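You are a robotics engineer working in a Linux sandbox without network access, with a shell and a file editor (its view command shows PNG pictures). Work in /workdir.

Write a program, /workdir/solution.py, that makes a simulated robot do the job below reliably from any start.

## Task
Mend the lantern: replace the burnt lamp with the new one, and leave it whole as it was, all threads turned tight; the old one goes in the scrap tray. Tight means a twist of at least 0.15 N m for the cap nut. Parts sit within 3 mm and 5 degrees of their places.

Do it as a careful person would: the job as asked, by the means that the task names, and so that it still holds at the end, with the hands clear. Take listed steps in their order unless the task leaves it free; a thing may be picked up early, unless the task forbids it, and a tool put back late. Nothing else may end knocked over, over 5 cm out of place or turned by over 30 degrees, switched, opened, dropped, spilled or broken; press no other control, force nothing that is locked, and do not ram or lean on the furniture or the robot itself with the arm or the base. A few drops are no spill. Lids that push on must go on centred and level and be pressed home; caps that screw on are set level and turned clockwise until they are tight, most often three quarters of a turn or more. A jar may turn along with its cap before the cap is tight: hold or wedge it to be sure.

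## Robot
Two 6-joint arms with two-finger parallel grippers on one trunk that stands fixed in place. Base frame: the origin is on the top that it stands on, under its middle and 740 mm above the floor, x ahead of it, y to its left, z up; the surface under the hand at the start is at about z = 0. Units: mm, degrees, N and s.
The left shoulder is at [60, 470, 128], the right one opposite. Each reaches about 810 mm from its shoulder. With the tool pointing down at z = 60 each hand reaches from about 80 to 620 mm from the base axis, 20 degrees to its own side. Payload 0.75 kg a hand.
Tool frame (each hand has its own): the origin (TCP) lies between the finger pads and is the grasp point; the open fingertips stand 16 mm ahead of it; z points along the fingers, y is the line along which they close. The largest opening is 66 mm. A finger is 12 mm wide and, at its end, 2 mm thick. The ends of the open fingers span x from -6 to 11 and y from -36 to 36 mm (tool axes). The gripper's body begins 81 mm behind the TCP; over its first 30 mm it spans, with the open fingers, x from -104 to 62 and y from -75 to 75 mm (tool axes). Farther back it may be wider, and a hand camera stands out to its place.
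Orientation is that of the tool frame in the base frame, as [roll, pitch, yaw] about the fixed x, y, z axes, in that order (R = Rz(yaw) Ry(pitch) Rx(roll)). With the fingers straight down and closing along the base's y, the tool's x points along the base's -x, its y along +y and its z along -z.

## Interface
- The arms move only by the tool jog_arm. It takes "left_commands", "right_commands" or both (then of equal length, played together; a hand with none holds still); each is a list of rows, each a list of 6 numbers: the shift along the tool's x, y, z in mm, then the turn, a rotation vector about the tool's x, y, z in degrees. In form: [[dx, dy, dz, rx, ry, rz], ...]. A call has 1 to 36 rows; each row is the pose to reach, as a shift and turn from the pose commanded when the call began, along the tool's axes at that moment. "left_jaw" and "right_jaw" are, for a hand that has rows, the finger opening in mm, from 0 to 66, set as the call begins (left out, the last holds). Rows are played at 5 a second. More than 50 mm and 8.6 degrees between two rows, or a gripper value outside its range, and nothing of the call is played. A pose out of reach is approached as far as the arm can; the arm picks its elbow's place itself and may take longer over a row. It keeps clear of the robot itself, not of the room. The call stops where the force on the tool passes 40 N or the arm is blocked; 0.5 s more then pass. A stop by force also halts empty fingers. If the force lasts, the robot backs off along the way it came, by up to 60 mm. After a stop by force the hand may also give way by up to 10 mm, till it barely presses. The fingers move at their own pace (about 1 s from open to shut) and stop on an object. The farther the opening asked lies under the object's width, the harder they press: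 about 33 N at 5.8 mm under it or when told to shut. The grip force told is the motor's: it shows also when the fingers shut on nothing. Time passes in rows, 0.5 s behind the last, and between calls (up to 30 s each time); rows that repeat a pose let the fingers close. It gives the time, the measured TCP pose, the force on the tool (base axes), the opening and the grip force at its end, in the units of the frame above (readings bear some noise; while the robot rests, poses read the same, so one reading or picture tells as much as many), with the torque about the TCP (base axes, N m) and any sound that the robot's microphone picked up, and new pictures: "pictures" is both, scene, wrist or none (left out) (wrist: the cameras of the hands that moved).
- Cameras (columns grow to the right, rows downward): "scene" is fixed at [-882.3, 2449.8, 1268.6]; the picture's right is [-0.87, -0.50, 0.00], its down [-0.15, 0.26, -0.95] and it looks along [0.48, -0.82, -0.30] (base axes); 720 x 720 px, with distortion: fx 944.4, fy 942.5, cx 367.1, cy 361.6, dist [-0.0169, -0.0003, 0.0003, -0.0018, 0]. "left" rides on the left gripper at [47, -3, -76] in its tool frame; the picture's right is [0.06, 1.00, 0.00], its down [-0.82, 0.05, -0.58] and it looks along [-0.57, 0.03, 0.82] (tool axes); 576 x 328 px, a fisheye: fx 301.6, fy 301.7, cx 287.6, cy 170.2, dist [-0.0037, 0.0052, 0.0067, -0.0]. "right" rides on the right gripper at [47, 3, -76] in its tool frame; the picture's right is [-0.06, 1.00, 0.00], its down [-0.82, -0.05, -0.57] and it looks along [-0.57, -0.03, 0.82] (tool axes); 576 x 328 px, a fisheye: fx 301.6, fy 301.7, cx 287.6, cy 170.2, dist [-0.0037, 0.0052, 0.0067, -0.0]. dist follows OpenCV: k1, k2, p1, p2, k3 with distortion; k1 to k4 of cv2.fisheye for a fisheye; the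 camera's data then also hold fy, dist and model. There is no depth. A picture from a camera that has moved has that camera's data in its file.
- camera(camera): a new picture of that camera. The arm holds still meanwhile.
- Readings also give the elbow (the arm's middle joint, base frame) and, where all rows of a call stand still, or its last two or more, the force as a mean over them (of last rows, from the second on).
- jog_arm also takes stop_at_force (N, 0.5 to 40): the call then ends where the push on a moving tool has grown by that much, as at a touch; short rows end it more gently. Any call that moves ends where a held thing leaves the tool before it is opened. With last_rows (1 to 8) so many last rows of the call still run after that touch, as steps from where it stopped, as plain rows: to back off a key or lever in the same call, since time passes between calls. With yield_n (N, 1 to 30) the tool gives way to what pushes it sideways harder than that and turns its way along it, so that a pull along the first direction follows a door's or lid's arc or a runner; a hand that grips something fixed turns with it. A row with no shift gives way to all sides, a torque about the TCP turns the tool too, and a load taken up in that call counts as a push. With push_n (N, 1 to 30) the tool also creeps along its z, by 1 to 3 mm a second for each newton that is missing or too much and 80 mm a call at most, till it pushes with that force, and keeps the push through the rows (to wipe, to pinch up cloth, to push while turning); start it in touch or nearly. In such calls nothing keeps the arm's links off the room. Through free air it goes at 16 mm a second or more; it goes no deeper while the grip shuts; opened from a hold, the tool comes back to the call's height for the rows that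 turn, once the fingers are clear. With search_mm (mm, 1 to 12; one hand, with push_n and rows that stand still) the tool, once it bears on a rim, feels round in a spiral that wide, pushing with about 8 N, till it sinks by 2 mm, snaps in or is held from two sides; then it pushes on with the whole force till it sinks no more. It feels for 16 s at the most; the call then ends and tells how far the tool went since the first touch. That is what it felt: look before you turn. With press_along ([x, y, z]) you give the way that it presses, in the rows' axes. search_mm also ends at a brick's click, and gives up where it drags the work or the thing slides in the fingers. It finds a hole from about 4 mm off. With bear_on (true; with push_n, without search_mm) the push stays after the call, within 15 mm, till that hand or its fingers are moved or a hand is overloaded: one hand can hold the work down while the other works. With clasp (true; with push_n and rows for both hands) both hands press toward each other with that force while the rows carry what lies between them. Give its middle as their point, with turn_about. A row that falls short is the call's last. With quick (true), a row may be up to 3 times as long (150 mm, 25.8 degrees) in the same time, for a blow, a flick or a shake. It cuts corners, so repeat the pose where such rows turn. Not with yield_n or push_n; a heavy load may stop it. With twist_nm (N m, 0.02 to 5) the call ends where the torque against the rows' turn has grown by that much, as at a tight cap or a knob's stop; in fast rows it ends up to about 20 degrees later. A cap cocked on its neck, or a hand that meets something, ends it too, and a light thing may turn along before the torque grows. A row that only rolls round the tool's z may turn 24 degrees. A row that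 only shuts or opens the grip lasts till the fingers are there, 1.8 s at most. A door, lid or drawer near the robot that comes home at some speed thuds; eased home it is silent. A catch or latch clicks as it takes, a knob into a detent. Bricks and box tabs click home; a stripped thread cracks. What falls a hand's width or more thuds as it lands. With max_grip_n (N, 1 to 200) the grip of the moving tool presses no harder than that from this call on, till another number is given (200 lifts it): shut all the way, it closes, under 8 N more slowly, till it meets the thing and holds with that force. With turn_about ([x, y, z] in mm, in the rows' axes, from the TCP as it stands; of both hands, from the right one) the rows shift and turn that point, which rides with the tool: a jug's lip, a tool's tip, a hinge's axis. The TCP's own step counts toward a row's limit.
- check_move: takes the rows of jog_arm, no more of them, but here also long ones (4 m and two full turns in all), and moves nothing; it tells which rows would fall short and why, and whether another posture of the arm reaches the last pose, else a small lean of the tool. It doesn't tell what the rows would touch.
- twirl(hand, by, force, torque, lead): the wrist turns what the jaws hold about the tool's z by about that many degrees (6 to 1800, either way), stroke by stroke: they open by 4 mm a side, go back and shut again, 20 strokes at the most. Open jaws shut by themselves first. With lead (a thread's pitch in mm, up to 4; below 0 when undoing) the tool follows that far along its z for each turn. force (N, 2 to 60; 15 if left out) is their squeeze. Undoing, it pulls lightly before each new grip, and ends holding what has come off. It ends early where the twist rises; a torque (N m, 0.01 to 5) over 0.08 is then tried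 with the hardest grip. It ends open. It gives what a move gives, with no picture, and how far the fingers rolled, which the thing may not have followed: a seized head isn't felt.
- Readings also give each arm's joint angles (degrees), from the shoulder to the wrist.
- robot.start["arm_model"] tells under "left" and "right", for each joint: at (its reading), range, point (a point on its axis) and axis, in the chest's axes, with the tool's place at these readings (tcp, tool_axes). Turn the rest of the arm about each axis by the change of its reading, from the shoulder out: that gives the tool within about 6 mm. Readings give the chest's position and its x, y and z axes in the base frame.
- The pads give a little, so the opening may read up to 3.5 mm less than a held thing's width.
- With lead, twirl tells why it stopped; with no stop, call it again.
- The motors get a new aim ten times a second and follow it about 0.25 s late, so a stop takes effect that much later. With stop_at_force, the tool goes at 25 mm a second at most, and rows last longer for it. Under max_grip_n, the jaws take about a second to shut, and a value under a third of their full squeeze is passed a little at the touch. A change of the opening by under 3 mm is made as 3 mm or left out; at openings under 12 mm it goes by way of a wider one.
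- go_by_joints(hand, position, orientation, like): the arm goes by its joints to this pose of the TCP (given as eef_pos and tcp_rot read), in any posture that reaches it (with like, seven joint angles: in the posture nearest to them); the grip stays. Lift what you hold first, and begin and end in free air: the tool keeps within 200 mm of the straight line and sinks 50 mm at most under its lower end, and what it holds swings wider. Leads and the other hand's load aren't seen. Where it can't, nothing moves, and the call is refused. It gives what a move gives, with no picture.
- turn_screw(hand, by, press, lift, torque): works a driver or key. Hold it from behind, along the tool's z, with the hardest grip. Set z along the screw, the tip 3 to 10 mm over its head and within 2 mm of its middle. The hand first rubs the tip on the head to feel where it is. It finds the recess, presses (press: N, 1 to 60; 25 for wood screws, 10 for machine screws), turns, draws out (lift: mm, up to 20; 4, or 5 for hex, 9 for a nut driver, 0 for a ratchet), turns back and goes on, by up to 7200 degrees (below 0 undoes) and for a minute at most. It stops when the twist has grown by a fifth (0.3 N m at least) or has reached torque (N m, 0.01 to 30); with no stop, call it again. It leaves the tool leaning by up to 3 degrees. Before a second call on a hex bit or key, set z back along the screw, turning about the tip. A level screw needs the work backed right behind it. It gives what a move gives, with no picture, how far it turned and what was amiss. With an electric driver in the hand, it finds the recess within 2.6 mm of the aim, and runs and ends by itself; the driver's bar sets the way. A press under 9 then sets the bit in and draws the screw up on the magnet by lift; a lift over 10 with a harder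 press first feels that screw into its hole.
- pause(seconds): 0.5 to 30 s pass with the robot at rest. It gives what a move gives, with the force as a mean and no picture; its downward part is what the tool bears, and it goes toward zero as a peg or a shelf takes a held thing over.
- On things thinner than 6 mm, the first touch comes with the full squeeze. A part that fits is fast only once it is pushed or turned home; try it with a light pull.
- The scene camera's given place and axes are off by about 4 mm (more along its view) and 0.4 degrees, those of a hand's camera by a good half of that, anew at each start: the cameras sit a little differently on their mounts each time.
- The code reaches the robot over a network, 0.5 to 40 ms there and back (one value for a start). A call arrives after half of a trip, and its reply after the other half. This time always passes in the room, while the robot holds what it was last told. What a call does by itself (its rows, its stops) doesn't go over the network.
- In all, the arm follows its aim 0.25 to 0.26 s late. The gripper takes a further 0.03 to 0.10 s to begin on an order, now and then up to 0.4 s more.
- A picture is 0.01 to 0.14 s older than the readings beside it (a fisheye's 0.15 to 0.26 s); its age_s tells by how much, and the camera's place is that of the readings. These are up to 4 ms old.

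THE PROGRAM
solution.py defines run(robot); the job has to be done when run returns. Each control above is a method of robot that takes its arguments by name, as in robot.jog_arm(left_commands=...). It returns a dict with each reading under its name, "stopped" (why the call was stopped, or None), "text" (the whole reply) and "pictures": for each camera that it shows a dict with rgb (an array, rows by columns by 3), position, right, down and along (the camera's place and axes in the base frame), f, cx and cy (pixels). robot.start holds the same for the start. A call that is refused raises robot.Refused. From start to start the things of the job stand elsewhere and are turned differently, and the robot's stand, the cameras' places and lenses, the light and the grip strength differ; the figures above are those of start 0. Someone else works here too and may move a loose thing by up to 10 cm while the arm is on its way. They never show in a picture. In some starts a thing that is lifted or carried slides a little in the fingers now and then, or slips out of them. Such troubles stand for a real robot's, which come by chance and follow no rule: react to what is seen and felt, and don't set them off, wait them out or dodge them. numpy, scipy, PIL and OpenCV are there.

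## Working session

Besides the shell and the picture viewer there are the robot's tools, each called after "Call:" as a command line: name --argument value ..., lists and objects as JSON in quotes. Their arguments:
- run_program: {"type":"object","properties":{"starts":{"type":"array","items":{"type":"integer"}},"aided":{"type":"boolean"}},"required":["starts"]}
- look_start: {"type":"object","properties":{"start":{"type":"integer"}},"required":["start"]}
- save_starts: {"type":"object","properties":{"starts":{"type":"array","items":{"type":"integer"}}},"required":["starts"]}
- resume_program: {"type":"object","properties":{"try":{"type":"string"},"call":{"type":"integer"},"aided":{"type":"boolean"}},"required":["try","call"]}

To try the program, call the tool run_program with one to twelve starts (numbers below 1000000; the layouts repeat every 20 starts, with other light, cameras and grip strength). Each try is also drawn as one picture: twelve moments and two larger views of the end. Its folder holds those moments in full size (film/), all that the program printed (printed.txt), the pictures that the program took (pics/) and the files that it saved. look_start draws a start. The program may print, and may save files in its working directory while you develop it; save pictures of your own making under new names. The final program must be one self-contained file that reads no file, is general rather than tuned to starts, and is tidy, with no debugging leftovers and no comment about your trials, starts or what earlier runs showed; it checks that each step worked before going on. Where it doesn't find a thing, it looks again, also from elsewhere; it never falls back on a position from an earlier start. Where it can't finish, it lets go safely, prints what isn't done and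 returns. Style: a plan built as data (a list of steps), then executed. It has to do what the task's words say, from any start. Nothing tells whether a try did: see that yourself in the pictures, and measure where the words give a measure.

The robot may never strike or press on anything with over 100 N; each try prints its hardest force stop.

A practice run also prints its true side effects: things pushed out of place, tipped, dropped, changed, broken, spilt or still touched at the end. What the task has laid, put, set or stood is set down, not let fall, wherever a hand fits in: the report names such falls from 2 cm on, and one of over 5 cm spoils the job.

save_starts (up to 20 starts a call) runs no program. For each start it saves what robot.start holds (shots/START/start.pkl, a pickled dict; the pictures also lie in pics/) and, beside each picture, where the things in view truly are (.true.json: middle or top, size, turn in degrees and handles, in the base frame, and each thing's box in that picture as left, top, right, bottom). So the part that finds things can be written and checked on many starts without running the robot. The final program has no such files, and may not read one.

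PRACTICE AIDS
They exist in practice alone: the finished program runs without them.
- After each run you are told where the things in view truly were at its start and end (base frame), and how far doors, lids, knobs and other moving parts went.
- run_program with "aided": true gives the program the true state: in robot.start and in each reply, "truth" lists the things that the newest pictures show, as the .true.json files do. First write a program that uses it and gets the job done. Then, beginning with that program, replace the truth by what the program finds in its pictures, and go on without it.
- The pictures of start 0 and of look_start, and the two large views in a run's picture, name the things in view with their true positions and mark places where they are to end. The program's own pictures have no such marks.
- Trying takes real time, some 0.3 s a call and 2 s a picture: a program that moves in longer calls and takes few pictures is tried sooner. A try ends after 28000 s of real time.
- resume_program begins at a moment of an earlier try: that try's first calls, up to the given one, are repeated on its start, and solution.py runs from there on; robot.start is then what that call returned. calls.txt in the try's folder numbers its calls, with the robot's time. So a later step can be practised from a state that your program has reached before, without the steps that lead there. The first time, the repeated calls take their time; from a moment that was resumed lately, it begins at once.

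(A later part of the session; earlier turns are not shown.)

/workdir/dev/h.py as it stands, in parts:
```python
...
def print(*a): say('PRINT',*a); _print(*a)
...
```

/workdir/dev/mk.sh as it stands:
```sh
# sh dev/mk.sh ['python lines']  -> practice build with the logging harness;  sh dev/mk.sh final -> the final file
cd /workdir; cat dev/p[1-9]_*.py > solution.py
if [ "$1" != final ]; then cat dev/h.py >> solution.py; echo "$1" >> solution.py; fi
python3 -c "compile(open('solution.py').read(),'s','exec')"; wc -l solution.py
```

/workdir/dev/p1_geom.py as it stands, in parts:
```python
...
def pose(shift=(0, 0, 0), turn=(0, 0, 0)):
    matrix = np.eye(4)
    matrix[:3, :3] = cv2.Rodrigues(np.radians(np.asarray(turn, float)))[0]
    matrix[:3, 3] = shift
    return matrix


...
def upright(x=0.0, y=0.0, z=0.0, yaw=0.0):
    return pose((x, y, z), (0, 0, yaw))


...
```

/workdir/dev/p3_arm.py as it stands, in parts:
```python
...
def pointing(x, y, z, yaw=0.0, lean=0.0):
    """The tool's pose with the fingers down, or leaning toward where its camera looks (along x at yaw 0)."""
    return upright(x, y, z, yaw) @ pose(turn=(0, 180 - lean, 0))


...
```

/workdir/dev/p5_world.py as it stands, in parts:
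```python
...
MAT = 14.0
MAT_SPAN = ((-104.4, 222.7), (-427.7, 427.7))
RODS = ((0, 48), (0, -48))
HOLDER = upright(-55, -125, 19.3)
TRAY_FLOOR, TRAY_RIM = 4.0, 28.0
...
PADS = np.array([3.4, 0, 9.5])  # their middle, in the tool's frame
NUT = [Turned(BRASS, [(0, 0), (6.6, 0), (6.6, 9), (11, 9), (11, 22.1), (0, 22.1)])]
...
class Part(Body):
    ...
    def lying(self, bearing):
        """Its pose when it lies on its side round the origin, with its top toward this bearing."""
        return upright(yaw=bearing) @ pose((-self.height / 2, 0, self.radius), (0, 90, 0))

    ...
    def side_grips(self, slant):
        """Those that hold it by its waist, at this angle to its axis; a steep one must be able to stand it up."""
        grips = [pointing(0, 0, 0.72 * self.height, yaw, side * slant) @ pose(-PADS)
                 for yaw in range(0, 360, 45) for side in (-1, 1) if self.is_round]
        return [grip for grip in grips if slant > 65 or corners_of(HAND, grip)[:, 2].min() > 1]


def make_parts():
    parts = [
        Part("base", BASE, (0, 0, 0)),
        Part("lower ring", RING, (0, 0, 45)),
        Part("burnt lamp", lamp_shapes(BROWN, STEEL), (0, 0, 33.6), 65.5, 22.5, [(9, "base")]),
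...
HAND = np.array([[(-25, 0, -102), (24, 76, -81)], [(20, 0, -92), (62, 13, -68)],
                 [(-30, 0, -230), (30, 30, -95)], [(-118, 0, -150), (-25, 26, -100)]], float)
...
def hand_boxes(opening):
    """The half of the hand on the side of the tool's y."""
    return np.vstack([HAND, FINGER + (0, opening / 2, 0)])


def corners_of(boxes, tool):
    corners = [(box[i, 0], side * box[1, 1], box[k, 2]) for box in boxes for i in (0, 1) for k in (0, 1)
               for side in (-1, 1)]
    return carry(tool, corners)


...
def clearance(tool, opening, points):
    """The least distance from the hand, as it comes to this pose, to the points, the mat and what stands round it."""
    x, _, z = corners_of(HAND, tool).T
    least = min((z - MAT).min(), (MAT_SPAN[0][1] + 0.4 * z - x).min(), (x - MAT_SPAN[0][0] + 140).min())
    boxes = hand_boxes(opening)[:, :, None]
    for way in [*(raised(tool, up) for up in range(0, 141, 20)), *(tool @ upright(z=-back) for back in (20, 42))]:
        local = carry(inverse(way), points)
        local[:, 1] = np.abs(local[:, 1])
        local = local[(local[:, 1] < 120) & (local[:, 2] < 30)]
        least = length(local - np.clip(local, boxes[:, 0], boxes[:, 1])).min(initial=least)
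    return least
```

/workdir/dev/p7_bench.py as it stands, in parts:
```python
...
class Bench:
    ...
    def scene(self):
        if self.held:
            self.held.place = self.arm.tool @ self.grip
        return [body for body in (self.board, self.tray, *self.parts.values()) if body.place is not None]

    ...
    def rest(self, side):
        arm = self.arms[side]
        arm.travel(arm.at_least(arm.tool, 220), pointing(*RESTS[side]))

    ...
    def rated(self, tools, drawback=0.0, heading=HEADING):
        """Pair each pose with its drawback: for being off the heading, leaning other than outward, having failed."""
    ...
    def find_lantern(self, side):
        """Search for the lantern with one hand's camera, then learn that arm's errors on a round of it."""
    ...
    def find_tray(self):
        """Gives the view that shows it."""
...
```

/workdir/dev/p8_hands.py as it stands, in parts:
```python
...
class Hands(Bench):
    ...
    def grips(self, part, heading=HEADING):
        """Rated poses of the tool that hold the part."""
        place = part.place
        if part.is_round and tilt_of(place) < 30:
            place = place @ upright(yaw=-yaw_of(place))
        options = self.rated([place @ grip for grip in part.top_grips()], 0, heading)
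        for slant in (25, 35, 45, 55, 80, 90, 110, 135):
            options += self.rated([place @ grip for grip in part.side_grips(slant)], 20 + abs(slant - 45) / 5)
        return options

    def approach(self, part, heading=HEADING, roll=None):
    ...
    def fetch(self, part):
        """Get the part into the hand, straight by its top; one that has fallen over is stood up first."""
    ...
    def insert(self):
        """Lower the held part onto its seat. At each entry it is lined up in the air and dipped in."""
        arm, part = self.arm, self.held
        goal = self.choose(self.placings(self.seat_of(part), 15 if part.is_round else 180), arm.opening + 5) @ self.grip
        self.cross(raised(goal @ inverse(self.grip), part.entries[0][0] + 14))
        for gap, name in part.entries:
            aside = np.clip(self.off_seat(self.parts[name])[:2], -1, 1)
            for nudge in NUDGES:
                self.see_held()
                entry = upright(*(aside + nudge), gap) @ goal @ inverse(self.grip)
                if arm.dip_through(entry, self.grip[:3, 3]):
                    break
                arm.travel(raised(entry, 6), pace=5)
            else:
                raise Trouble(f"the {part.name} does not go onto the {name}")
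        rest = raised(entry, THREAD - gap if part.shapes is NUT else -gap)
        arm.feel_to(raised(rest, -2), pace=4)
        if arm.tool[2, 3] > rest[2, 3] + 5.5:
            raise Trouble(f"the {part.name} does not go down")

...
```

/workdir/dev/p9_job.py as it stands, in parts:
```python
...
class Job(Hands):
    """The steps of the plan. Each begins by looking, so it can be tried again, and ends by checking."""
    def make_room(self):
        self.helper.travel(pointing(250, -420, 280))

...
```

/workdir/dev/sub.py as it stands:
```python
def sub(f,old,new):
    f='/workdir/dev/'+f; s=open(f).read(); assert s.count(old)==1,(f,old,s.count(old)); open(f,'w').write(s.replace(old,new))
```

```bash
cd /workdir && cat dev/p7_bench.py
```

```text
# ---------------------------------------------------------------- moving and looking over the bench

HEADING = -90.0  # the working hand's camera looks to the robot's right, where it can
WIDE, NEAR, CLOSE = (30, 30, 20, 12, 6, 3), (12, 6, 3), (8, 5, 3)  # pixels within which edges are sought, by round
SEEN = 0.35  # the share of a thing's outline that has to be found
LOOKOUTS = {"left": [(230, 80, 290, 0, 12), (230, 10, 290, -20, 20), (230, 190, 290, 0, 12), (150, 80, 290, 0, 12),
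                     (320, 100, 290, -20, 20), (200, 130, 290, -40, 10)],
            "right": [(-30, -100, 260, 70, 22), (-90, -70, 260, 40, 22), (0, -170, 260, 90, 22),
                      (30, -130, 260, 100, 22)],
            "tray": [(-40, -150, 230, -90, 25), (-60, -80, 230, -130, 15), (20, -130, 230, -60, 25),
                     (-80, 0, 230, 180), (0, 200, 260, 0), (0, 150, 260, 90)]}
ROUNDS = {"left": [(-70, 0, 260, 0), (-100, -90, 185, 0), (-40, -60, 205, 70), (-90, 60, 175, 0), (-60, 115, 150, -60),
                   (80, 90, 200, -130), (0, 90, 230, -90)],
          "right": [(-20, -160, 225, 90, 5), (30, -135, 165, 110, 10), (-90, -80, 170, 50, 15), (0, -135, 140, 90, 30)]}
RESTS = {"left": (-20, 230, 260, HEADING), "right": (-40, -500, 260, 30)}
SEARCH_SPOTS = [(x, y) for x in (-80, 120) for y in range(-200, 401, 150)]
SLIDES = [pose(), pose(turn=(0, 8, 0)), pose(turn=(0, -8, 0)), pose((0, 0, 4))]  # of a part between the pads


class Bench:
    """What is known of the things, and the moving and looking that keep it up to date."""

    def __init__(self, robot):
        self.arms = {side: Arm(robot, side) for side in ("left", "right")}
        self.arm, self.helper = self.arms.values()
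        self.board, self.tray = Body("board", BOARD, np.eye(4)), Body("tray", TRAY)
        self.parts = make_parts()
        self.parts["new lamp"].place = HOLDER
        self.parts["burnt lamp"].is_fast = True
        self.base = self.parts["base"]
        self.held, self.grip = None, None  # the part that is carried, and its pose in the tool's frame
        self.misses = []  # poses of the tool in which the last tries to grip came to nothing
        self.is_helping = False

    # -- what is known

    def scene(self):
        if self.held:
            self.held.place = self.arm.tool @ self.grip
        return [body for body in (self.board, self.tray, *self.parts.values()) if body.place is not None]

    def obstacles(self, *but):
        return points_of(body for body in self.scene() if body not in (self.held, *but))

    def seat_of(self, part):
        return upright(*self.base.place[:2, 3], yaw=yaw_of(self.base.place)) @ part.seat

    def off_seat(self, part):
        return part.place[:3, 3] - self.seat_of(part)[:3, 3]

    def is_on_lantern(self, part):
        return (part is not self.held and part.place is not None and length(self.off_seat(part)[:2]) < 12
                and tilt_of(part.place) < 30)

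    def is_seated(self, part):
        if not self.is_on_lantern(part):
            return False
        turned = 0 if part.is_round else wrapped(yaw_of(part.place) - yaw_of(self.base.place), 180)
        return np.abs(self.off_seat(part)).max() < 2.7 and tilt_of(part.place) < 3 and abs(turned) < 4

    def forget(self, part):
        if part.place is not None:
            part.last_seen, part.place = part.middle[:2], None

    # -- moving

    def overhang(self, tool):
        """How far the hand or its load hangs below the TCP."""
        points = corners_of(hand_boxes(self.arm.opening), tool)
        if self.held:
            points = np.vstack([points, carry(tool @ self.grip, self.held.points)])
        return tool[2, 3] - points[:, 2].min()

    def way_to(self, target):
        """Up, across over everything, and down."""
        top, start = self.obstacles()[:, 2].max() + 18, self.arm.tool
        if length(target[:2, 3] - start[:2, 3]) < 8 and length(step_between(start, target)[3:]) < 10:
            return [target]
        stops = [start, target]
        if max(map(tilt_of, stops)) < 160:
            stops.insert(1, self.arm.within_reach(pointing(*start[:3, 3], heading_of(start))))
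        return [*(self.arm.at_least(tool, top + self.overhang(tool)) for tool in stops), target]

    def cross(self, target, **options):
        self.arm.travel(*self.way_to(target), **options)

    def rest(self, side):
        arm = self.arms[side]
        arm.travel(arm.at_least(arm.tool, 220), pointing(*RESTS[side]))

    def work_with(self, side):
        if self.arm.side != side:
            self.rest(self.arm.side)
            self.arm = self.arms[side]

    def rated(self, tools, drawback=0.0, heading=HEADING):
        """Pair each pose with its drawback: for being off the heading, leaning other than outward, having failed."""
        options = []
        for tool in tools:
            outward, lean = unit(tool[:2, 3] - self.arm.shoulder[:2]), tool[:2, 2]
            if abs(tool[2, 1]) < 0.4 and tool[2, 2] < -0.3:
                askew = abs(wrapped(heading_of(tool) - heading)) / 30 + 5 * length(lean - outward * length(lean))
                failed = sum(np.abs(step_between(tool, miss)).max() < 8 for miss in self.misses)
                options.append((drawback + askew + 6 * failed, tool))
        return options

    def best_of(self, options, opening, *but):
        """Of rated poses of the tool, the best one that is in reach and leaves room round the hand, if any."""
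        points, best, merit = self.obstacles(*but), None, -np.inf
        for drawback, tool in sorted(options, key=lambda option: option[0]):
            if 12 - drawback <= merit:
                break
            room = min(clearance(tool, opening, points), 12)
            if room > 0.5 and room - drawback > merit and self.arm.reaches(*self.way_to(tool), backed(tool, 42)):
                best, merit = tool, room - drawback
        return best

    def choose(self, options, opening, *but):
        best = self.best_of(options, opening, *but)
        if best is None:
            raise Trouble("the hand has no room there")
        return best

    # -- looking

    @staticmethod
    def view_of(arm, picture):
        view = View(picture, arm.camera_belief()[0])
        view.hide_fingers(arm.mount, arm.opening, 3)
        return view

    def match(self, arm, view, doubts, sure=(), reaches=NEAR):
        """Fit the doubted bodies to the view. Gives each body's score, and what the view tells of the camera."""
        beliefs = {view: arm.camera_belief(), **{body: (body.place, doubt) for body, doubt in doubts.items()}}
        view.place = beliefs[view][0]
        scores, *lesson = fit(view, self.scene(), [*sure, *doubts], beliefs, reaches)
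        return scores, lesson

    def measure(self, view, part, spreads, reaches=NEAR):
        """Fit one part to the view, however it is turned about its axis; gives its score."""
        if not part.is_round:
            self.match(self.arm, view, {part: part.doubt(*spreads)}, reaches=reaches)
            turn_to_holes(view, part)
            if part is self.held:
                self.grip = self.grip_in(view)
        return self.match(self.arm, view, {part: part.doubt(*spreads)}, reaches=reaches)[0][part]

    def look(self, doubts):
        """Take a picture and measure the doubted bodies in it. Gives the view, and the scores of those it shows."""
        view = self.view_of(self.arm, self.arm.picture())
        before = {body: body.place for body in doubts}
        scores, lesson = self.match(self.arm, view, doubts, [self.board])
        if scores[self.board] > 0.4:
            self.arm.learn(view.place, *lesson)
        seen = {body: scores[body] for body in doubts if scores[body] > SEEN}
        for body in set(doubts) - set(seen):
            body.place = before[body]
        return view, seen

    def grip_in(self, view):
        return self.arm.mount @ inverse(view.place) @ self.held.place

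    def has_load(self):
        return self.arm.opening > self.held.width - 5

    def see_held(self):
        """Measure how the part sits in the fingers."""
        view, part, before = self.view_of(self.arm, self.arm.picture()), self.held, self.grip
        if not self.has_load():
            raise Trouble(f"the {part.name} has slipped out")
        best, grip = SEEN, before
        for slide in SLIDES:
            self.grip = pose(PADS) @ slide @ pose(-PADS) @ before
            self.scene()
            score = self.measure(view, part, (1.5, 1.5, 2.5, 3), CLOSE)
            if score > best:
                best, grip = score + 0.15, self.grip_in(view)
            if score > 0.62:
                break
        self.grip = grip

    def inspect(self, part):
        """Look down on the part's seat and measure all that is on the lantern; gives the part's score, if seen."""
        x, y = part.seat[:2, 3]
        self.cross(pointing(x, y + 20, max(165, self.obstacles()[:, 2].max() + 30), HEADING), jaw=66)
        doubts = {other: other.doubt(1, 0.2, 0.2, 1) for other in self.parts.values() if self.is_on_lantern(other)}
        if part in doubts:
            doubts[part] = part.doubt(2, 3, 2, 2)
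        score = self.look(doubts)[1].get(part, 0)
        if score and part.is_fast and length(self.off_seat(part)) < 4 and tilt_of(part.place) < 4:
            part.place = self.seat_of(part)
        return score

    def go_to_see(self, part, heading=HEADING):
        """Take a picture of the part from above, from a side where little hides it."""
        others, options = [body for body in self.scene() if body is not part], []
        points = carry(part.place, part.points[::7])
        for yaw in range(-180, 180, 45):
            for lean in (0, 30):
                tool = pointing(*part.middle[:2], 25, yaw, lean) @ pose((5 + part.radius / 2, 0, -140))
                tool = self.arm.at_least(self.arm.within_reach(tool), points[:, 2].max() + 70)
                camera = tool @ self.arm.mount
                eye, (x, y, z) = camera[:3, 3], carry(inverse(camera), points).T
                shown = (cast(others, eye, unit(points - eye))[0] > length(points - eye) - 15) & (np.hypot(x, 1.7 * y) < z)
                options += self.rated([tool], 20 * (1 - shown.mean()) + lean / 15, heading)
        self.cross(self.choose(options, 66), jaw=66)
        return self.look({})[0]

    # -- finding

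    def find_lantern(self, side):
        """Search for the lantern with one hand's camera, then learn that arm's errors on a round of it."""
        arm = self.arms[side]
        base = np.eye(4) if side == "left" else self.arm.base
        for lookout in LOOKOUTS[side]:
            arm.start_learning(base)
            arm.travel(arm.at_least(arm.tool, 250), pointing(*lookout), jaw=66)
            picture = arm.picture()
            for guess in lantern_guesses(self.view_of(arm, picture)):
                arm.start_learning(inverse(guess) @ base)
                if self.take_bearings(arm, picture, WIDE):
                    return self.go_round(arm)
        arm.start_learning(base)
        raise Trouble("the lantern is not to be seen")

    def go_round(self, arm):
        for stop in ROUNDS[arm.side]:
            target = pointing(*stop)
            arm.travel(*(arm.at_least(tool, 205) for tool in (arm.tool, target)), target)
            if not self.take_bearings(arm, arm.picture(), WIDE[1:]) and len(arm.sightings) < 2:
                break
        if len(arm.sightings) < len(ROUNDS[arm.side]):
            raise Trouble("the pictures of the lantern do not agree")
        self.rest(arm.side)

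    def take_bearings(self, arm, picture, reaches):
        """Learn the arm's errors from a picture of things whose places are known."""
        if len(arm.mount_sightings) < 3:
            sight_fingers(arm, picture)
        view = self.view_of(arm, picture)
        known = [self.board, *filter(self.is_on_lantern, self.parts.values())]
        scores, lesson = self.match(arm, view, {}, known, reaches)
        good = scores.pop(self.board) > 0.4 and max(scores.values()) > 0.5
        if good:
            arm.learn(view.place, *lesson)
        return good

    def find_tray(self):
        """Gives the view that shows it."""
        for lookout in LOOKOUTS["tray"]:
            self.tray.place = None
            if not self.arm.reaches(*self.way_to(pointing(*lookout))):
                continue
            self.cross(pointing(*lookout))
            view, _ = self.look({})
            for self.tray.place in tray_guesses(view):
                scores, _ = self.match(self.arm, view, {self.tray: self.tray.doubt(15, 4, 4, 10)}, reaches=WIDE)
                if scores[self.tray] > 0.45:
                    return view
        self.tray.place = None
        raise Trouble("the scrap tray is not to be seen")

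    def find(self, part):
        """Make sure of where the part is: look where it should be, else search for it."""
        if self.is_on_lantern(part):
            if self.inspect(part):
                return
        elif part.place is not None and self.measure(self.go_to_see(part), part, (4, 0.3, 0.5, 6)) > SEEN + 0.1:
            return
        self.forget(part)
        for guesses in self.search(part):
            if self.examine(part, guesses):
                return
        raise Trouble(f"the {part.name} is not to be seen")

    def search(self, part):
        """Go from lookout to lookout, and yield the poses that a lost part may have at each likely spot."""
        seats = [raised(self.seat_of(part), gap) for gap in (0, THREAD, *(gap for gap, _ in part.entries))]
        yield from (places for places in (seats, [HOLDER]) if length(places[0][:2, 3] - part.last_seen) < 40)
        lookouts = [(length(part.last_seen - spot) + 110 * rank, pointing(*spot, 25, heading) @ pose((90, 0, -205)))
                    for spot in (part.last_seen, *SEARCH_SPOTS) for rank, heading in enumerate((HEADING, 0, 90))]
        tried = []
        for _, lookout in sorted(lookouts, key=lambda option: option[0]):
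            lookout = self.arm.within_reach(lookout)
            if clearance(lookout, 66, self.obstacles()) < 10 or not self.arm.reaches(*self.way_to(lookout)):
                continue
            self.cross(lookout, jaw=66)
            for guesses in part_guesses(self.look({})[0], self.scene(), part):
                middle = carry(guesses[0], part.height / 2 * UP)
                if all(length(middle - other) > 20 for other in tried):
                    tried.append(middle)
                    yield guesses

    def weigh(self, view, part, across, reaches):
        """Fit the part as it is guessed to rest, or else propped up on something; gives the merit of the fit."""
        score, place, level = self.measure(view, part, (across, 0.5, 1, 10), reaches), part.place, part.underside
        if 0.1 < score < 0.55:
            propped = self.measure(view, part, (across, 5, 8, 10), reaches) - 0.2
            if propped > score and (abs(part.underside - level) < 3 or level > MAT + 10):
                score, place = propped, part.place
        part.place = place
        return score + (chips_on_top(view, part) if part.name == "new lamp" else 0)

    def examine(self, part, guesses):
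        """Fit each guess to pictures from two sides; tells whether they bear one out."""
        ranking, heading = [(0.1 * (tilt_of(guess) < 5), guess) for guess in guesses], HEADING
        for count, (across, reaches) in enumerate(((8, WIDE[2:]), (2.5, NEAR)), 1):
            part.place = ranking[0][1]
            view = self.go_to_see(part, heading)
            heading = heading_of(self.arm.tool) + 90
            for index, (merit, part.place) in enumerate(ranking):
                ranking[index] = merit + self.weigh(view, part, across, reaches), part.place
            ranking = sorted(ranking, key=lambda entry: -entry[0])[:6]
            if ranking[0][0] < count * (SEEN + 0.1):
                part.place = None
                return False
        part.place = ranking[0][1]
        return True
```

```bash
cd /workdir && cat dev/dry_fall.py && sed -n 1,200p dev/dry.py
```

```text
# python3 dev/dry.py dev/dry_fall.py : can fallen parts be fetched?
if tray[1]==-260:
    rng=np.random.default_rng(int(sys.argv[2])); job=Job(R); job.make_room(); job.find_lantern('left'); job.find_tray(); order=['new lamp','tube','upper ring','hood','left nut','right nut']; ok=0; job.rest('left'); Q0=job.arm.joints; job.find_lantern('right'); Q1=job.helper.joints
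    for trial in range(45):
        name=['new lamp','tube','left nut'][trial%3]; p=job.parts[name]; job.held=None; job.misses=[]; job.parts['burnt lamp'].place=None
        for n in order: q=job.parts[n]; q.place=q.seat if order.index(n)<order.index(name) else upright(*q.store,MAT)
        while 1:
            xy=rng.uniform((-100,-170),(215,420)); b=rng.uniform(0,360); p.place=upright(*xy,MAT)@(p.lying(b) if trial%5 else np.eye(4))
            o=job.obstacles(p)[:,:2]; P=carry(p.place,p.points[::5])[:,:2]
            if length(o[:,None]-P).min()>3 and length(xy)>75 and all(length(xy-q.place[:2,3])>q.radius for q in job.parts.values() if q is not p and q.place is not None): break
        out.clear(); job.arm=job.arms['left']; job.arm.joints=job.arm.command=Q0; job.helper.joints=job.helper.command=Q1
        try: job.fetch(p); ok+=1
        except Trouble as e: print(name,xy.round(),round(b) if trial%5 else 'up',e,out[-2:],job.arm.side,job.arm.joints.round(),p.place[:3,3].round())
    print(ok,'of 45')
# kinematic dry run: no pictures, no physics. catches coding and reach errors
import glob,pickle,sys,time
exec(''.join(open(f).read() for f in sorted(glob.glob('/workdir/dev/p[1-9]_*.py'))))
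np.set_printoptions(precision=1,suppress=True,linewidth=200)
class R:
    class Refused(Exception): pass
    check_move=staticmethod(lambda **k:{'text':''})
for start,L,tray in ((0,(290,110),(-142,-157,10,-8)),(3,(290,60),(-25,-260,14,0)),(3,(290,60),(-25,-355,14,0)),(1,(290,110),(30,-175,14,0))):
    R.start=pickle.load(open(f'/workdir/shots/{start}/start.pkl','rb')); N=[0,0.,0]; J=[None]; rolled=[0]
    def play(self,cs,jaw=None,**o):
        last=self.chain(self.command)[0]
        for c in cs:
            T=self.chain(c)[0]; d=step_between(last,T); last=T
            assert length(d[:3])<50 and (length(d[3:])<8.6 or (length(d[:5])<.3 and abs(d[5])<24)),d
        rolled[0]+=max(0,self.command[5]-cs[-1][5])*(self.opening<22)
        self.joints=self.command=cs[-1]; self.reply=dict(self.reply,text='pop snap',left_torque=[0,0,.05+max(0,rolled[0]-2150)*.01]); N[0]+=1; N[1]+=.5+.2*len(cs)
        self.heard='pop snap'
        if jaw is not None: self.reply[self.side+'_grip_width']=jaw or 13; self.reply[self.side+'_finger_force']=0
        return self.reply
    Arm.play=play; Arm.press=lambda s,f: play(s,[s.joints])
    def picture(s): N[2]+=1; return R.start['pictures'][s.side]
    Arm.picture=picture; sight_fingers=lambda *a:0; Arm.learn=lambda s,*a:s.sightings.append(0)
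    Arm.settle=lambda s,T,**k: play(s,[s.solve(T,s.joints)])
    def match(self,arm,view,doubts,sure=(),reaches=0): J[0]=self; self.scene(); return {b:1 for b in [*doubts,*sure]},(0,0)
    Job.match=match
    def close_on(self,part): self.arm.grip(part.width); self.arm.reply['left_finger_force']=30
    filled_share=lambda *a:1; turn_to_holes=lambda *a:0
    Job.close_on=close_on
    if not hasattr(Job,'_i'):
        Job._i=Job.insert; Job._c=Job.choose
    def insert(self): rolled[0]=0; self._i(); self.arm.travel(raised(self.arm.tool,2))
    def choose(self,o,op,*but): T=self._c(o,op,*but); out.append('%.0f/%.0f/%.0f'%(heading_of(T),180-tilt_of(T),clearance(T,op,self.obstacles(*but)))); return T
    Job.insert=insert; Job.choose=choose; out=[]
    lantern_guesses=lambda v:[upright(*L) if J[0] is None else np.eye(4)]; tray_guesses=lambda v:[upright(*tray)]
    if len(sys.argv)>1: exec(open(sys.argv[1]).read()); continue
    t=time.time(); run(R); print(start,N,round(time.time()-t),' '.join(out))
```

```bash
cd /workdir && cat dev/p6_search.py dev/p4_eye.py && sed -n 120,150p dev/p2_view.py && sed -n 1,45p dev/p3_arm.py
```

```text
# ---------------------------------------------------------------- searching a picture


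def patches(mask, smallest):
    """The pixels of each patch of the mask, largest first."""
    count, labels, stats, _ = cv2.connectedComponentsWithStats(mask.astype(np.uint8))
    order = sorted(range(1, count), key=lambda label: -stats[label, cv2.CC_STAT_AREA])
    return [np.argwhere(labels == label)[:, ::-1] for label in order if stats[label, cv2.CC_STAT_AREA] >= smallest]


def lantern_guesses(view):
    """Places of the whole lantern that suit the picture: two brass patches, a rod's spacing apart, on green."""
    brass = cv2.morphologyEx((view.paints[BRASS] * view.free > 0.8).astype(np.uint8), cv2.MORPH_CLOSE, np.ones((3, 3)))
    nuts = []
    for patch in patches(cv2.morphologyEx(brass, cv2.MORPH_OPEN, np.ones((4, 4))), 60):
        middle, radius = cv2.minEnclosingCircle(view.on_level(patch, 130)[:, :2].astype(np.float32))
        if 7 < radius < 24:
            nuts.append(np.array(middle))
    guesses = []
    for left in nuts:
        for right in nuts:
            x, y = left - right
            if y > abs(x) and abs(np.hypot(x, y) - 96) < 15:
                place = upright(*(left + right) / 2, yaw=np.degrees(np.arctan2(-x, y)))
                hood = view.pixels(carry(place, [(across, 0, 120) for across in range(-50, 51, 10)]))
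                guesses.append((sample(view.paints[GREEN], hood[None]).mean(), place))
    return [place for green, place in sorted(guesses, key=lambda guess: -guess[0]) if green > 0.5]


def tray_guesses(view):
    """Places of the tray that suit the picture: a red square of its size."""
    guesses = []
    for patch in patches(view.paints[RED] * view.free > 0.5, 400):
        middle, sides, yaw = cv2.minAreaRect(view.on_level(patch, MAT + 26)[:, :2].astype(np.float32))
        if 92 < min(sides) and max(sides) < 150:
            guesses.append(upright(*middle, MAT, wrapped(yaw, 90)))
    return guesses


def unexplained(view, scene):
    """The pixels whose colour is not the usual one of what should be there."""
    rows, columns = np.mgrid[1:view.free.shape[0]:3, 1:view.free.shape[1]:3]
    paints = cast(scene, view.place[:3, 3], view.rays(np.c_[columns.ravel(), rows.ravel()]))[1].reshape(rows.shape)
    mask = np.zeros(view.free.shape, bool)
    for paint, leeway in ((GREY, 0.04), (WOOD, 0.13), (GREEN, 0.2), (RED, 0.3)):
        area = cv2.resize((paints == paint).astype(np.float32), view.free.shape[::-1]) * view.free > 0.99
        if area.sum() > 300:
            red, blue, bright = view.tones[:, area]
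            mask[area] = ((np.hypot(red - np.median(red), blue - np.median(blue)) > leeway)
                          | (bright > 1.1 * np.percentile(bright, 85)))
    return mask


def silhouette(pixels):
    """The convex hull of the pixels, its area and its middle."""
    hull = cv2.convexHull(pixels.astype(np.float32))
    moments = cv2.moments(hull)
    return hull, moments["m00"], np.array([moments["m10"], moments["m01"]]) / max(moments["m00"], 1e-6)


def part_guesses(view, scene, part):
    """For each patch of the part's paint that nothing known explains: poses in which the part would cover it."""
    mask = unexplained(view, scene) & ((view.paints[part.shapes[0].paint] > 0.3) | (view.tones[2] > 225))
    mask = cv2.medianBlur(mask.astype(np.uint8), 3)
    mask = cv2.morphologyEx(cv2.morphologyEx(mask, cv2.MORPH_CLOSE, np.ones((7, 7))), cv2.MORPH_OPEN, np.ones((7, 7)))
    eye, groups = view.place[:3, 3], []
    for patch in patches(mask, 80)[:10]:
        hull, area, middle = silhouette(patch)
        ray, guesses = view.rays([middle]), []
        behind = eye[2] + ray[0, 2] * min(cast(scene, eye, ray)[0][0], 2000)
        for level in {0.0, MAT, round(max(behind, 0), 1)}:
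            for rest in part.rests():
                height = level + carry(rest, part.height / 2 * UP)[2]
                spot = aim = view.on_level(middle, height)[:2]
                for _ in range(2):
                    place = upright(*spot, level) @ rest
                    outline, size, centre = silhouette(view.pixels(carry(place, part.points)))
                    spot = spot + aim - view.on_level(centre, height)[:2]
                common = cv2.intersectConvexConvex(hull, outline)[0]
                overlap = common / (area + size - common)
                if overlap > 0.3 and is_borne(spot, level, scene):
                    guesses.append((overlap + 0.15 * (tilt_of(place) < 5), place))
        if guesses:
            groups.append(sorted(guesses, key=lambda guess: -guess[0])[:26])
    return [[place for _, place in group] for group in sorted(groups, key=lambda group: -group[0][0])]


def is_borne(spot, level, scene):
    return spot[0] < MAT_SPAN[0][1] and abs(cast(scene, np.r_[spot, level + 20], -UP[None])[0][0] - 20) < 5


def turn_to_holes(view, part):
    """Turn a ring or the hood about its axis till its holes lie on dark spots."""
    turns = [upright(yaw=yaw) for yaw in np.arange(-90, 90, 1.5)]
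    circle = np.array([upright(yaw=yaw)[:3, 0] for yaw in range(0, 360, 45)])
    holes = np.vstack([carry(turn, [(*rod, part.shapes[-1].profile[0, 1]) for rod in RODS]) for turn in turns])
    inner, outer = (view.pixels(carry(part.place, holes[:, None] + radius * circle)) for radius in (1.8, 5.6))
    contrast = np.log((sample(view.tones[2], outer).min(1) + 6) / (sample(view.tones[2], inner).mean(1) + 6))
    contrast = (contrast.clip(0) * sample(view.free, outer).min(1)).reshape(-1, 2).sum(1)
    if contrast.max() > 0.8:
        part.place = part.place @ turns[contrast.argmax()]


def chips_on_top(view, lamp):
    """How much more yellow the new lamp shows near its top, where its chips belong, than near its foot."""
    foot, top = sample(cv2.blur(view.paints[BRASS], (17, 17)), view.pixels(carry(lamp.place, [[18 * UP, 52 * UP]])))[0]
    return top - foot


def filled_share(view, tray):
    """The share of the tray's opening that shows another colour than its own."""
    pixels = view.pixels(carry(tray.place, [(x, y, TRAY_RIM) for x in range(-45, 46, 3) for y in range(-45, 46, 3)]))
    shown = view.shows(pixels)
    return (shown & (sample(view.paints[RED], pixels[None])[0] < 0.5)).sum() / max(shown.sum(), 1)


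# ---------------------------------------------------------------- fitting shapes to a picture


def fit(view, scene, used, beliefs, reaches):
    """Shift the camera and the doubtful bodies till the used bodies' edges lie on the picture's.

    beliefs maps the view (first) and each doubtful body to its expected pose and covariance.
    Returns the share of each body's outline that is found, and the picture's weight and pull on the camera.
    """
    movers = list(beliefs)
    size = 6 * len(movers)
    prior = np.zeros((size, size))
    for k, mover in enumerate(movers):
        prior[6 * k:6 * k + 6, 6 * k:6 * k + 6] = np.linalg.inv(beliefs[mover][1])
    scores = {}
    for reach in reaches:
        outlines = {body: view.outline(body, scene) for body in used}
        outlines = {body: outline for body, outline in outlines.items() if len(outline[0])}
        scale, scores = max(0.5, reach / 5), dict.fromkeys(used, 0.0)
        for turn in range(6):
            if turn % 3 == 0:
                matches = {body: view.match(carry(body.place, points), normals, paints, reach)
                           for body, (points, normals, paints, _) in outlines.items()}
            weight, pull = np.zeros((size, size)), np.zeros(size)
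            for body, (points, normals, paints, density) in outlines.items():
                found, quality = matches[body]
                errors, by_camera, by_body = view.misfit(body, points, normals, found)
                slopes = np.hstack([by_camera if m is view else by_body * (m is body) for m in movers])
                clear = paints[0] != paints[1]
                trust = density * quality * np.where(clear, 1, 0.5 * (reach <= 6)) / (4 * scale ** 2 + 4 * errors ** 2)
                weight += slopes.T @ (slopes * trust[:, None])
                pull += slopes.T @ (trust * errors)
                confirmed = density * np.minimum(1.5 * quality, 1) * (np.abs(errors) < 1.3)
                scores[body] = confirmed[clear].sum() / max(density[clear].sum(), 12)
            back = prior @ np.concatenate([step_between(m.place, beliefs[m][0]) for m in movers])
            change = np.linalg.solve(weight + prior, pull + back)
            for k, mover in enumerate(movers):
                mover.place = stepped(mover.place, change[6 * k:6 * k + 6])
    pull, back = pull - weight @ change, back - prior @ change
    shared = weight[:6, 6:] @ np.linalg.inv((weight + prior)[6:, 6:])
    return scores, weight[:6, :6] - shared @ weight[6:, :6], pull[:6] - shared @ (pull + back)[6:]


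def sight_fingers(arm, picture):
    """Learn where the camera sits on the hand from the outline of the empty fingers."""
    view, given = View(picture, arm.mount), arm.given_mount
    shares = np.linspace(0.15, 0.85, 11)[:, None]
    lines = np.vstack([(FINGER_LINES + (0, arm.opening / 2, 0)) * (1, side, 1) for side in (-1, 1)])
    points = np.vstack([a + shares * (b - a) for a, b in lines])
    ahead = points + 0.1 * np.repeat(unit(lines[:, 1] - lines[:, 0]), len(shares), 0)
    inside = np.sign(points) * (0, arm.opening / 2 + 8, 0) + (0, 0, -12)
    hand, prior = Body("hand", [], np.eye(4)), np.diag(ERROR_SPREAD[MOUNT] ** -2.0)
    for reach in (22, 16, 10, 5, 3, 3):
        pixels = view.pixels(points)
        normals = unit(view.pixels(ahead) - pixels)[:, ::-1] * (1, -1)
        normals *= np.sign(((pixels - view.pixels(inside)) * normals).sum(1))[:, None]
        found, quality = view.match(points, normals, np.tile([[DARK], [ANY]], len(points)), reach)
        outer, inner = sample(view.rgb, np.array([found + 3 * normals, found - 3 * normals])).mean(2)
        for _ in range(3):
            errors, slopes, _ = view.misfit(hand, points, normals, found)
            trust = quality * ramp(outer - inner, 20, 50) / (max(0.5, reach / 6) ** 2 + errors ** 2)
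            weight = slopes.T @ (slopes * trust[:, None])
            pull = slopes.T @ (trust * errors) + prior @ step_between(view.place, given)
            view.place = stepped(view.place, np.linalg.solve(weight + prior, pull))
    if (trust > 2).sum() > 24:
        arm.mount_sightings.append((view.place, weight / 2))
        arm.refit()
        """For each point, the pixel on its normal where the picture has a suitable edge."""
        pixels = self.pixels(points)
        steps = np.arange(-reach - 3.0, reach + 3.1, 0.5)
        line = pixels[:, None] + steps[:, None] * normals[:, None]
        aside = normals[:, None, ::-1] * (1, -1)
        colours = sum(sample(self.rgb, line + k * aside) for k in (-1.5, -0.5, 0.5, 1.5)) / 4
        slope = length(colours[:, 8:-4] + colours[:, 7:-5] - colours[:, 5:-7] - colours[:, 4:-8]) / 3
        columns = np.clip(np.rint(line[..., 0]).astype(int), 0, self.free.shape[1] - 1)
        rows = np.clip(np.rint(line[..., 1]).astype(int), 0, self.free.shape[0] - 1)
        before, after = (self.paints[side[:, None], rows, columns] * self.free[rows, columns] for side in paints)
        suits = np.maximum(before[:, 1:-11], before[:, 3:-9]) * np.maximum(after[:, 11:-1], after[:, 9:-3])
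        steps = steps[6:-6]
        peaks = np.zeros(slope.shape, bool)
        peaks[:, 1:-1] = (slope[:, 1:-1] >= slope[:, :-2]) & (slope[:, 1:-1] > slope[:, 2:])
        quality = peaks * suits * ramp(slope, 3, 12)
        best = (quality * np.sqrt(slope) * np.exp(-0.5 * (steps / reach) ** 2)).argmax(1)
        best, index = np.clip(best, 1, len(steps) - 2), np.arange(len(pixels))
        left, peak, right = (slope[index, best + k] for k in (-1, 0, 1))
        shift = steps[best] + 0.25 * np.clip((right - left) / np.maximum(2 * peak - left - right, 1e-6), -1, 1)
        return pixels + shift[:, None] * normals, quality[index, best]

    def misfit(self, body, points, normals, found):
        """Pixel errors, and their slopes against a step of the camera and one of the body."""
        relative = inverse(self.place) @ body.place
        seen = carry(relative, points)
        pixels = self.lens_pixels(seen)
        slope = ((self.lens_pixels(seen + 0.01 * np.eye(3)[:, None]) - pixels) * normals).sum(2).T * 100
        own = slope @ relative[:3, :3]
        return (((found - pixels) * normals).sum(1), -np.c_[slope, np.radians(np.cross(seen, slope))],
                np.c_[own, np.radians(np.cross(points, own))])


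# ---------------------------------------------------------------- the arm

JOINTS = [0, 1, 3, 4, 5, 6]
STIFFNESS = np.radians([76.0, 290.0, 205.0, 14.0, 23.0, 6.0])  # N m per degree, against a load
FELT_STIFFNESS = np.radians([40.0, 112.0, 115.0, 12.0, 43.0, 8.0])  # as the readings show it in free air
FRICTION_LAG = np.array([0.19, 0.68, 0.42, 0.18, 0.2, 0.15])  # degrees by which a moving joint trails
STATION, OFFSETS, MOUNT, FLEX = slice(0, 6), slice(6, 12), slice(12, 18), slice(18, 21)
ERROR_MEAN = np.r_[np.zeros(18), 0.0, -0.18, 0.0]
ERROR_SPREAD = np.r_[30, 30, 2, 0.5, 0.5, 10, 0.1, 1.5, 1.5, 5, 2, 1.5, 2.0, 2.0, 3.0, 0.18, 0.18, 0.2,
                     0.04, 0.08, 0.08]
VIEW_NOISE = np.array([0.2, 0.2, 0.2, 0.06, 0.06, 0.06])


class Trouble(Exception):
    """A step did not work."""


def adjoint(matrix):
    """Maps a small step at a pose to the same step at that pose times the matrix."""
    back = matrix[:3, :3].T
    result = np.kron(np.eye(2), back)
    result[:3, 3:] = back @ np.radians(np.cross(np.eye(3), matrix[:3, 3])).T
    return result


class Arm:
    """One arm. Poses are true ones in the board's frame: its errors are learnt from its pictures."""

    def __init__(self, robot, side):
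        self.robot, self.side = robot, side
        model = robot.start["arm_model"][side]
        chest = np.array(robot.start["chest position"])
        self.home = np.array(model["at"])[JOINTS]
        self.limits = np.array(model["range"])[JOINTS]
        self.pivots = np.array(model["point"])[JOINTS] + chest
        self.axes = unit(np.array(model["axis"])[JOINTS])
        self.home_pose = self.pose_in(robot.start)
        picture = robot.start["pictures"][side]
        camera = pose(picture["position"], turn_of(np.c_[picture["right"], picture["down"], picture["along"]]))
        self.given_mount = inverse(self.home_pose) @ camera
        self.foot = upright(*self.pivots[0, :2])
        self.reply, self.joints, self.command, self.heard = robot.start, self.home, self.home, ""
        self.start_learning(np.eye(4))
```

```bash
cd /workdir && python3 - <<'E'
exec(open('/workdir/dev/sub.py').read())
sub('p5_world.py','+ 0.4 * z - x','+ 0.68 * z - x')
E
cat > dev/dry_edge.py <<'E'
# python3 dev/dry.py dev/dry_edge.py : can a nut lying at the mat's far edge be fetched?
if tray[1]==-260:
    job=Job(R); job.make_room(); job.find_lantern('left'); job.find_tray(); ok=0; job.rest('left'); Q0=job.arm.joints; job.find_lantern('right'); Q1=job.helper.joints; n=0
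    for xy in ((215,164),(205,40)):
      for b in range(0,360,30):
        p=job.parts['left nut']; job.held=None; job.misses=[]; n+=1
        p.place=upright(*xy,MAT)@p.lying(b)
        out.clear(); job.arm=job.arms['left']; job.arm.joints=job.arm.command=Q0; job.helper.joints=job.helper.command=Q1
        try: job.fetch(p); ok+=1
        except Trouble as e: print(xy,b,e,out[-2:])
    print(ok,'of',n)
E
time python3 dev/dry.py dev/dry_edge.py
```

```text
24 of 24
real	1m8.898s
user	1m6.136s
sys	0m1.424s
```

```bash
cd /workdir && python3 - <<'E'
exec(open('/workdir/dev/sub.py').read())
sub('p5_world.py','''    x, _, z = corners_of(HAND, tool).T
    least = min((z - MAT).min(), (MAT_SPAN[0][1] + 0.68 * z - x).min(), (x - MAT_SPAN[0][0] + 140).min())
    boxes = hand_boxes(opening)[:, :, None]
''','''    x, _, z = corners_of(hand_boxes(opening), tool).T
    least = min(corners_of(HAND, tool)[:, 2].min() - MAT, (MAT_SPAN[0][1] + BACK_SLOPE * z - x).min(),
                (x - MAT_SPAN[0][0] + 140).min())
    boxes = hand_boxes(opening)[:, :, None]
''')
sub('p5_world.py','''RODS = ((0, 48), (0, -48))
''','''BACK_SLOPE = 0.68  # the leaflet behind the mat leans back by at least this much for its height
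RODS = ((0, 48), (0, -48))
''')
E
(python3 dev/dry.py dev/dry_edge.py > tmp/edge.txt 2>&1 &
python3 dev/dry.py > tmp/dry.txt 2>&1 &
python3 dev/dry.py dev/dry_fall.py 1 > tmp/f1.txt 2>&1 &
python3 dev/dry.py dev/dry_fall.py 2 > tmp/f2.txt 2>&1 & wait); cut -c1-200 tmp/edge.txt tmp/dry.txt tmp/f1.txt tmp/f2.txt
```

```text
(215, 164) 60 the hand has no room there ['-90/0/56']
(215, 164) 90 the hand has no room there ['-90/0/56']
(215, 164) 270 the hand has no room there ['-90/0/56']
(215, 164) 300 the hand has no room there ['-90/0/56']
(205, 40) 90 the hand has no room there ['-90/0/89']
(205, 40) 270 the hand has no room there ['-90/0/89']
18 of 24
The lantern is mended.
0 [452, 801.2000000000054, 81] 18 -90/0/9 -84/0/17 -90/0/101 -90/0/11 -91/0/30 -90/0/101 -35/0/24 -95/0/101 -90/0/161 -90/0/8 -90/0/84 -90/0/161 -90/0/8 -90/0/67 -90/0/156 45/0/4 -90/50/12 -90/50/12 -
The lantern is mended.
3 [450, 799.8000000000052, 81] 19 -90/0/9 -88/0/21 -90/0/101 -90/0/11 -93/0/30 -90/0/101 -35/0/24 -95/0/101 -90/0/161 -90/0/8 -90/0/84 -90/0/161 -90/0/8 -90/0/67 -90/0/156 45/0/4 -60/50/17 -60/50/17 -
The lantern is mended.
3 [450, 800.8000000000052, 81] 25 -90/0/9 -88/0/21 -90/0/101 -90/0/11 -93/0/30 -90/0/101 -35/0/24 -95/0/101 -90/0/161 -90/0/8 -90/0/84 -90/0/161 -90/0/8 -90/0/67 -90/0/156 45/0/4 -75/60/8 -75/60/8 -90
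The lantern is mended.
1 [452, 801.0000000000055, 81] 21 -90/0/9 -84/0/17 -90/0/101 -90/0/11 -91/0/30 -90/0/101 -35/0/24 -95/0/101 -90/0/161 -90/0/8 -90/0/84 -90/0/161 -90/0/8 -90/0/67 -90/0/156 45/0/4 -60/40/19 -60/40/19 -
new lamp [ 43. -91.] 145 the hand has no room there ['-135/0/177', '-90/0/199'] right [ 59.  37.  48.   0.  96. 149.] [  69. -109.   25.]
new lamp [-53. 314.] 246 the new lamp does not stand up ['-10/35/12', '150/55/6'] left [  49.   11.  123. -113.   17.  -55.] [140.  70.  14.]
new lamp [215. -15.] 306 the hand has no room there ['-90/0/111', '-0/0/170'] right [50. 40. 42.  0. 99. 50.] [196.  10.  25.]
left nut [-86. -67.] 69 the hand has no room there ['-90/0/51', '-90/0/51'] right [ 73.  28.  62.   0.  90. 163.] [-89. -77.  25.]
new lamp [ 89. -16.] 95 the hand has no room there ['-90/0/183', '-0/0/219'] right [59. 40. 42.  0. 99. 59.] [ 92. -48.  25.]
40 of 45
new lamp [203. 249.] 266 the hand has no room there ['-90/0/69'] left [ 19.  20.  75.   0.  85. -71.] [205. 281.  25.]
tube [206. -12.] 93 the hand has no room there ['-90/0/110', '-0/0/178'] right [51. 40. 42.  0. 99. 51.] [209. -47.  36.]
left nut [  13. -118.] 54 the hand has no room there ['-90/0/58', '-90/0/86'] right [ 60.  26.  65.   0.  89. 150.] [   6. -127.   25.]
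new lamp [-43. 266.] 65 the hand has no room there ['-90/0/114'] left [ 35. -23. 126.   0.  78. -55.] [-56. 237.  25.]
41 of 45
```

```bash
cd /workdir && for s in 0 1 2 3 4; do python3 - <<E
import json,glob
for f in glob.glob('shots/$s/pics/*scene.true.json')+glob.glob('shots/$s/*scene.true.json'):
    d=json.load(open(f))
    d=d if isinstance(d,list) else d.get('things',d)
    for t in (d if isinstance(d,list) else d.values()):
        if 'leaf' in str(t) or 'sheet' in str(t) or 'manual' in str(t): print($s,str(t)[:260])
E
done
```

```text
0 {'name': 'lantern leaflet', 'centre': [624.0, 51.0, 133.0], 'size': [420.0, 193.0, 265.0], 'yaw': -89.0, 'tilt': 0, 'foot_top_z': [0.0, 265.0], 'box': [271, 376, 388, 504]}
1 {'name': 'lantern leaflet', 'centre': [620.0, 110.0, 133.0], 'size': [420.0, 193.0, 265.0], 'yaw': -90.0, 'tilt': 0, 'foot_top_z': [0.0, 265.0], 'box': [279, 91, 487, 263]}
2 {'name': 'lantern leaflet', 'centre': [622.0, 86.0, 133.0], 'size': [420.0, 193.0, 265.0], 'yaw': -90.0, 'tilt': 0, 'foot_top_z': [0.0, 265.0], 'box': [168, 371, 374, 598]}
3 {'name': 'lantern leaflet', 'centre': [620.0, 60.0, 133.0], 'size': [420.0, 193.0, 265.0], 'yaw': -90.0, 'tilt': 0, 'foot_top_z': [0.0, 265.0], 'box': [195, 214, 371, 345]}
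4 {'name': 'lantern leaflet', 'centre': [620.0, 110.0, 133.0], 'size': [420.0, 193.0, 265.0], 'yaw': -90.0, 'tilt': 0, 'foot_top_z': [0.0, 265.0], 'box': [118, 324, 346, 583]}
```

```bash
cd /workdir && python3 - <<'E'
exec(open('/workdir/dev/sub.py').read())
sub('p5_world.py','''        return [grip for grip in grips if slant > 65 or corners_of(HAND, grip)[:, 2].min() > 1]
''','''        return [grip for grip in grips if slant > 65 or corners_of(HAND, grip)[:, 2].min() > 1]

    def end_grips(self):
        """Those that hold a nut, which is as long as it is wide, by its two ends."""
        return [pointing(0, 0, self.height / 2, yaw, 90) @ upright(yaw=roll) @ pose(-PADS)
                for yaw in range(0, 360, 30) for roll in (-90, 90) if self.shapes is NUT]
''')
sub('p8_hands.py','''20 + abs(slant - 45) / 5)
        return options
''','''20 + abs(slant - 45) / 5)
        return options + self.rated([place @ grip for grip in part.end_grips()], 38)
''')
sub('p8_hands.py','[:2], -1, 1)','[:2], -1.5, 1.5)')
E
(python3 dev/dry.py dev/dry_edge.py > tmp/edge.txt 2>&1 &
python3 dev/dry.py > tmp/dry.txt 2>&1 &
python3 dev/dry.py dev/dry_fall.py 1 > tmp/f1.txt 2>&1 &
python3 dev/dry.py dev/dry_fall.py 2 > tmp/f2.txt 2>&1 & wait); cut -c1-130 tmp/edge.txt tmp/dry.txt tmp/f1.txt tmp/f2.txt
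```

```text
24 of 24
The lantern is mended.
0 [452, 801.2000000000054, 81] 17 -90/0/9 -84/0/17 -90/0/101 -90/0/11 -91/0/30 -90/0/101 -35/0/24 -95/0/101 -90/0/161 -90/0/8 -90/
The lantern is mended.
3 [450, 799.8000000000052, 81] 22 -90/0/9 -88/0/21 -90/0/101 -90/0/11 -93/0/30 -90/0/101 -35/0/24 -95/0/101 -90/0/161 -90/0/8 -90/
The lantern is mended.
3 [450, 800.8000000000052, 81] 25 -90/0/9 -88/0/21 -90/0/101 -90/0/11 -93/0/30 -90/0/101 -35/0/24 -95/0/101 -90/0/161 -90/0/8 -90/
The lantern is mended.
1 [452, 801.0000000000055, 81] 20 -90/0/9 -84/0/17 -90/0/101 -90/0/11 -91/0/30 -90/0/101 -35/0/24 -95/0/101 -90/0/161 -90/0/8 -90/
new lamp [ 43. -91.] 145 the hand has no room there ['-135/0/177', '-90/0/199'] right [ 59.  37.  48.   0.  96. 149.] [  69. -109.
new lamp [-53. 314.] 246 the new lamp does not stand up ['-10/35/12', '150/55/6'] left [  49.   11.  123. -113.   17.  -55.] [140.
new lamp [215. -15.] 306 the hand has no room there ['-90/0/111', '-0/0/170'] right [50. 40. 42.  0. 99. 50.] [196.  10.  25.]
left nut [-86. -67.] 69 the hand has no room there ['-90/0/51', '-90/0/51'] right [ 73.  28.  62.   0.  90. 163.] [-89. -77.  25.]
new lamp [ 89. -16.] 95 the hand has no room there ['-90/0/183', '-0/0/219'] right [59. 40. 42.  0. 99. 59.] [ 92. -48.  25.]
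40 of 45
new lamp [203. 249.] 266 the hand has no room there ['-90/0/69'] left [ 19.  20.  75.   0.  85. -71.] [205. 281.  25.]
tube [206. -12.] 93 the hand has no room there ['-90/0/110', '-0/0/178'] right [51. 40. 42.  0. 99. 51.] [209. -47.  36.]
new lamp [-43. 266.] 65 the hand has no room there ['-90/0/114'] left [ 35. -23. 126.   0.  78. -55.] [-56. 237.  25.]
42 of 45
```

```bash
cd /workdir && sh dev/mk.sh final && mkdir -p dev/bak031 && cp dev/p[1-9]_*.py dev/bak031/ && awk 'length>120{print FILENAME": "FNR": "length}' solution.py; grep -n -i -E "open\(|pickle|import |truth|debug|trial|start [0-9]|run [0-9]|print\(" solution.py; python3 - <<'E'
import ast,re,collections
src=open('/workdir/solution.py').read(); t=ast.parse(src)
names=[n.name for n in ast.walk(t) if isinstance(n,(ast.FunctionDef,ast.ClassDef))]
for n in t.body:
    if isinstance(n,ast.Assign):
        for x in ast.walk(n.targets[0]):
            if isinstance(x,ast.Name): names.append(x.id)
print([n for n in names if len(re.findall(r'\b'+n+r'\b',src))<2])
E
python3 -m pyflakes solution.py 2>&1 | head
```

```text
1814 solution.py
solution.py: 617: 122
solution.py: 1242: 123
2:import cv2
3:import numpy as np
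4:from scipy.spatial import ConvexHull
5:from scipy.spatial.transform import Rotation
1803:            print(f"{text}: {trouble}")
1812:            print("Not done:", "; ".join(text for text, *_ in PLAN[number:]))
1814:    print("The lantern is mended.")
[]
python3.13: No module named pyflakes
```

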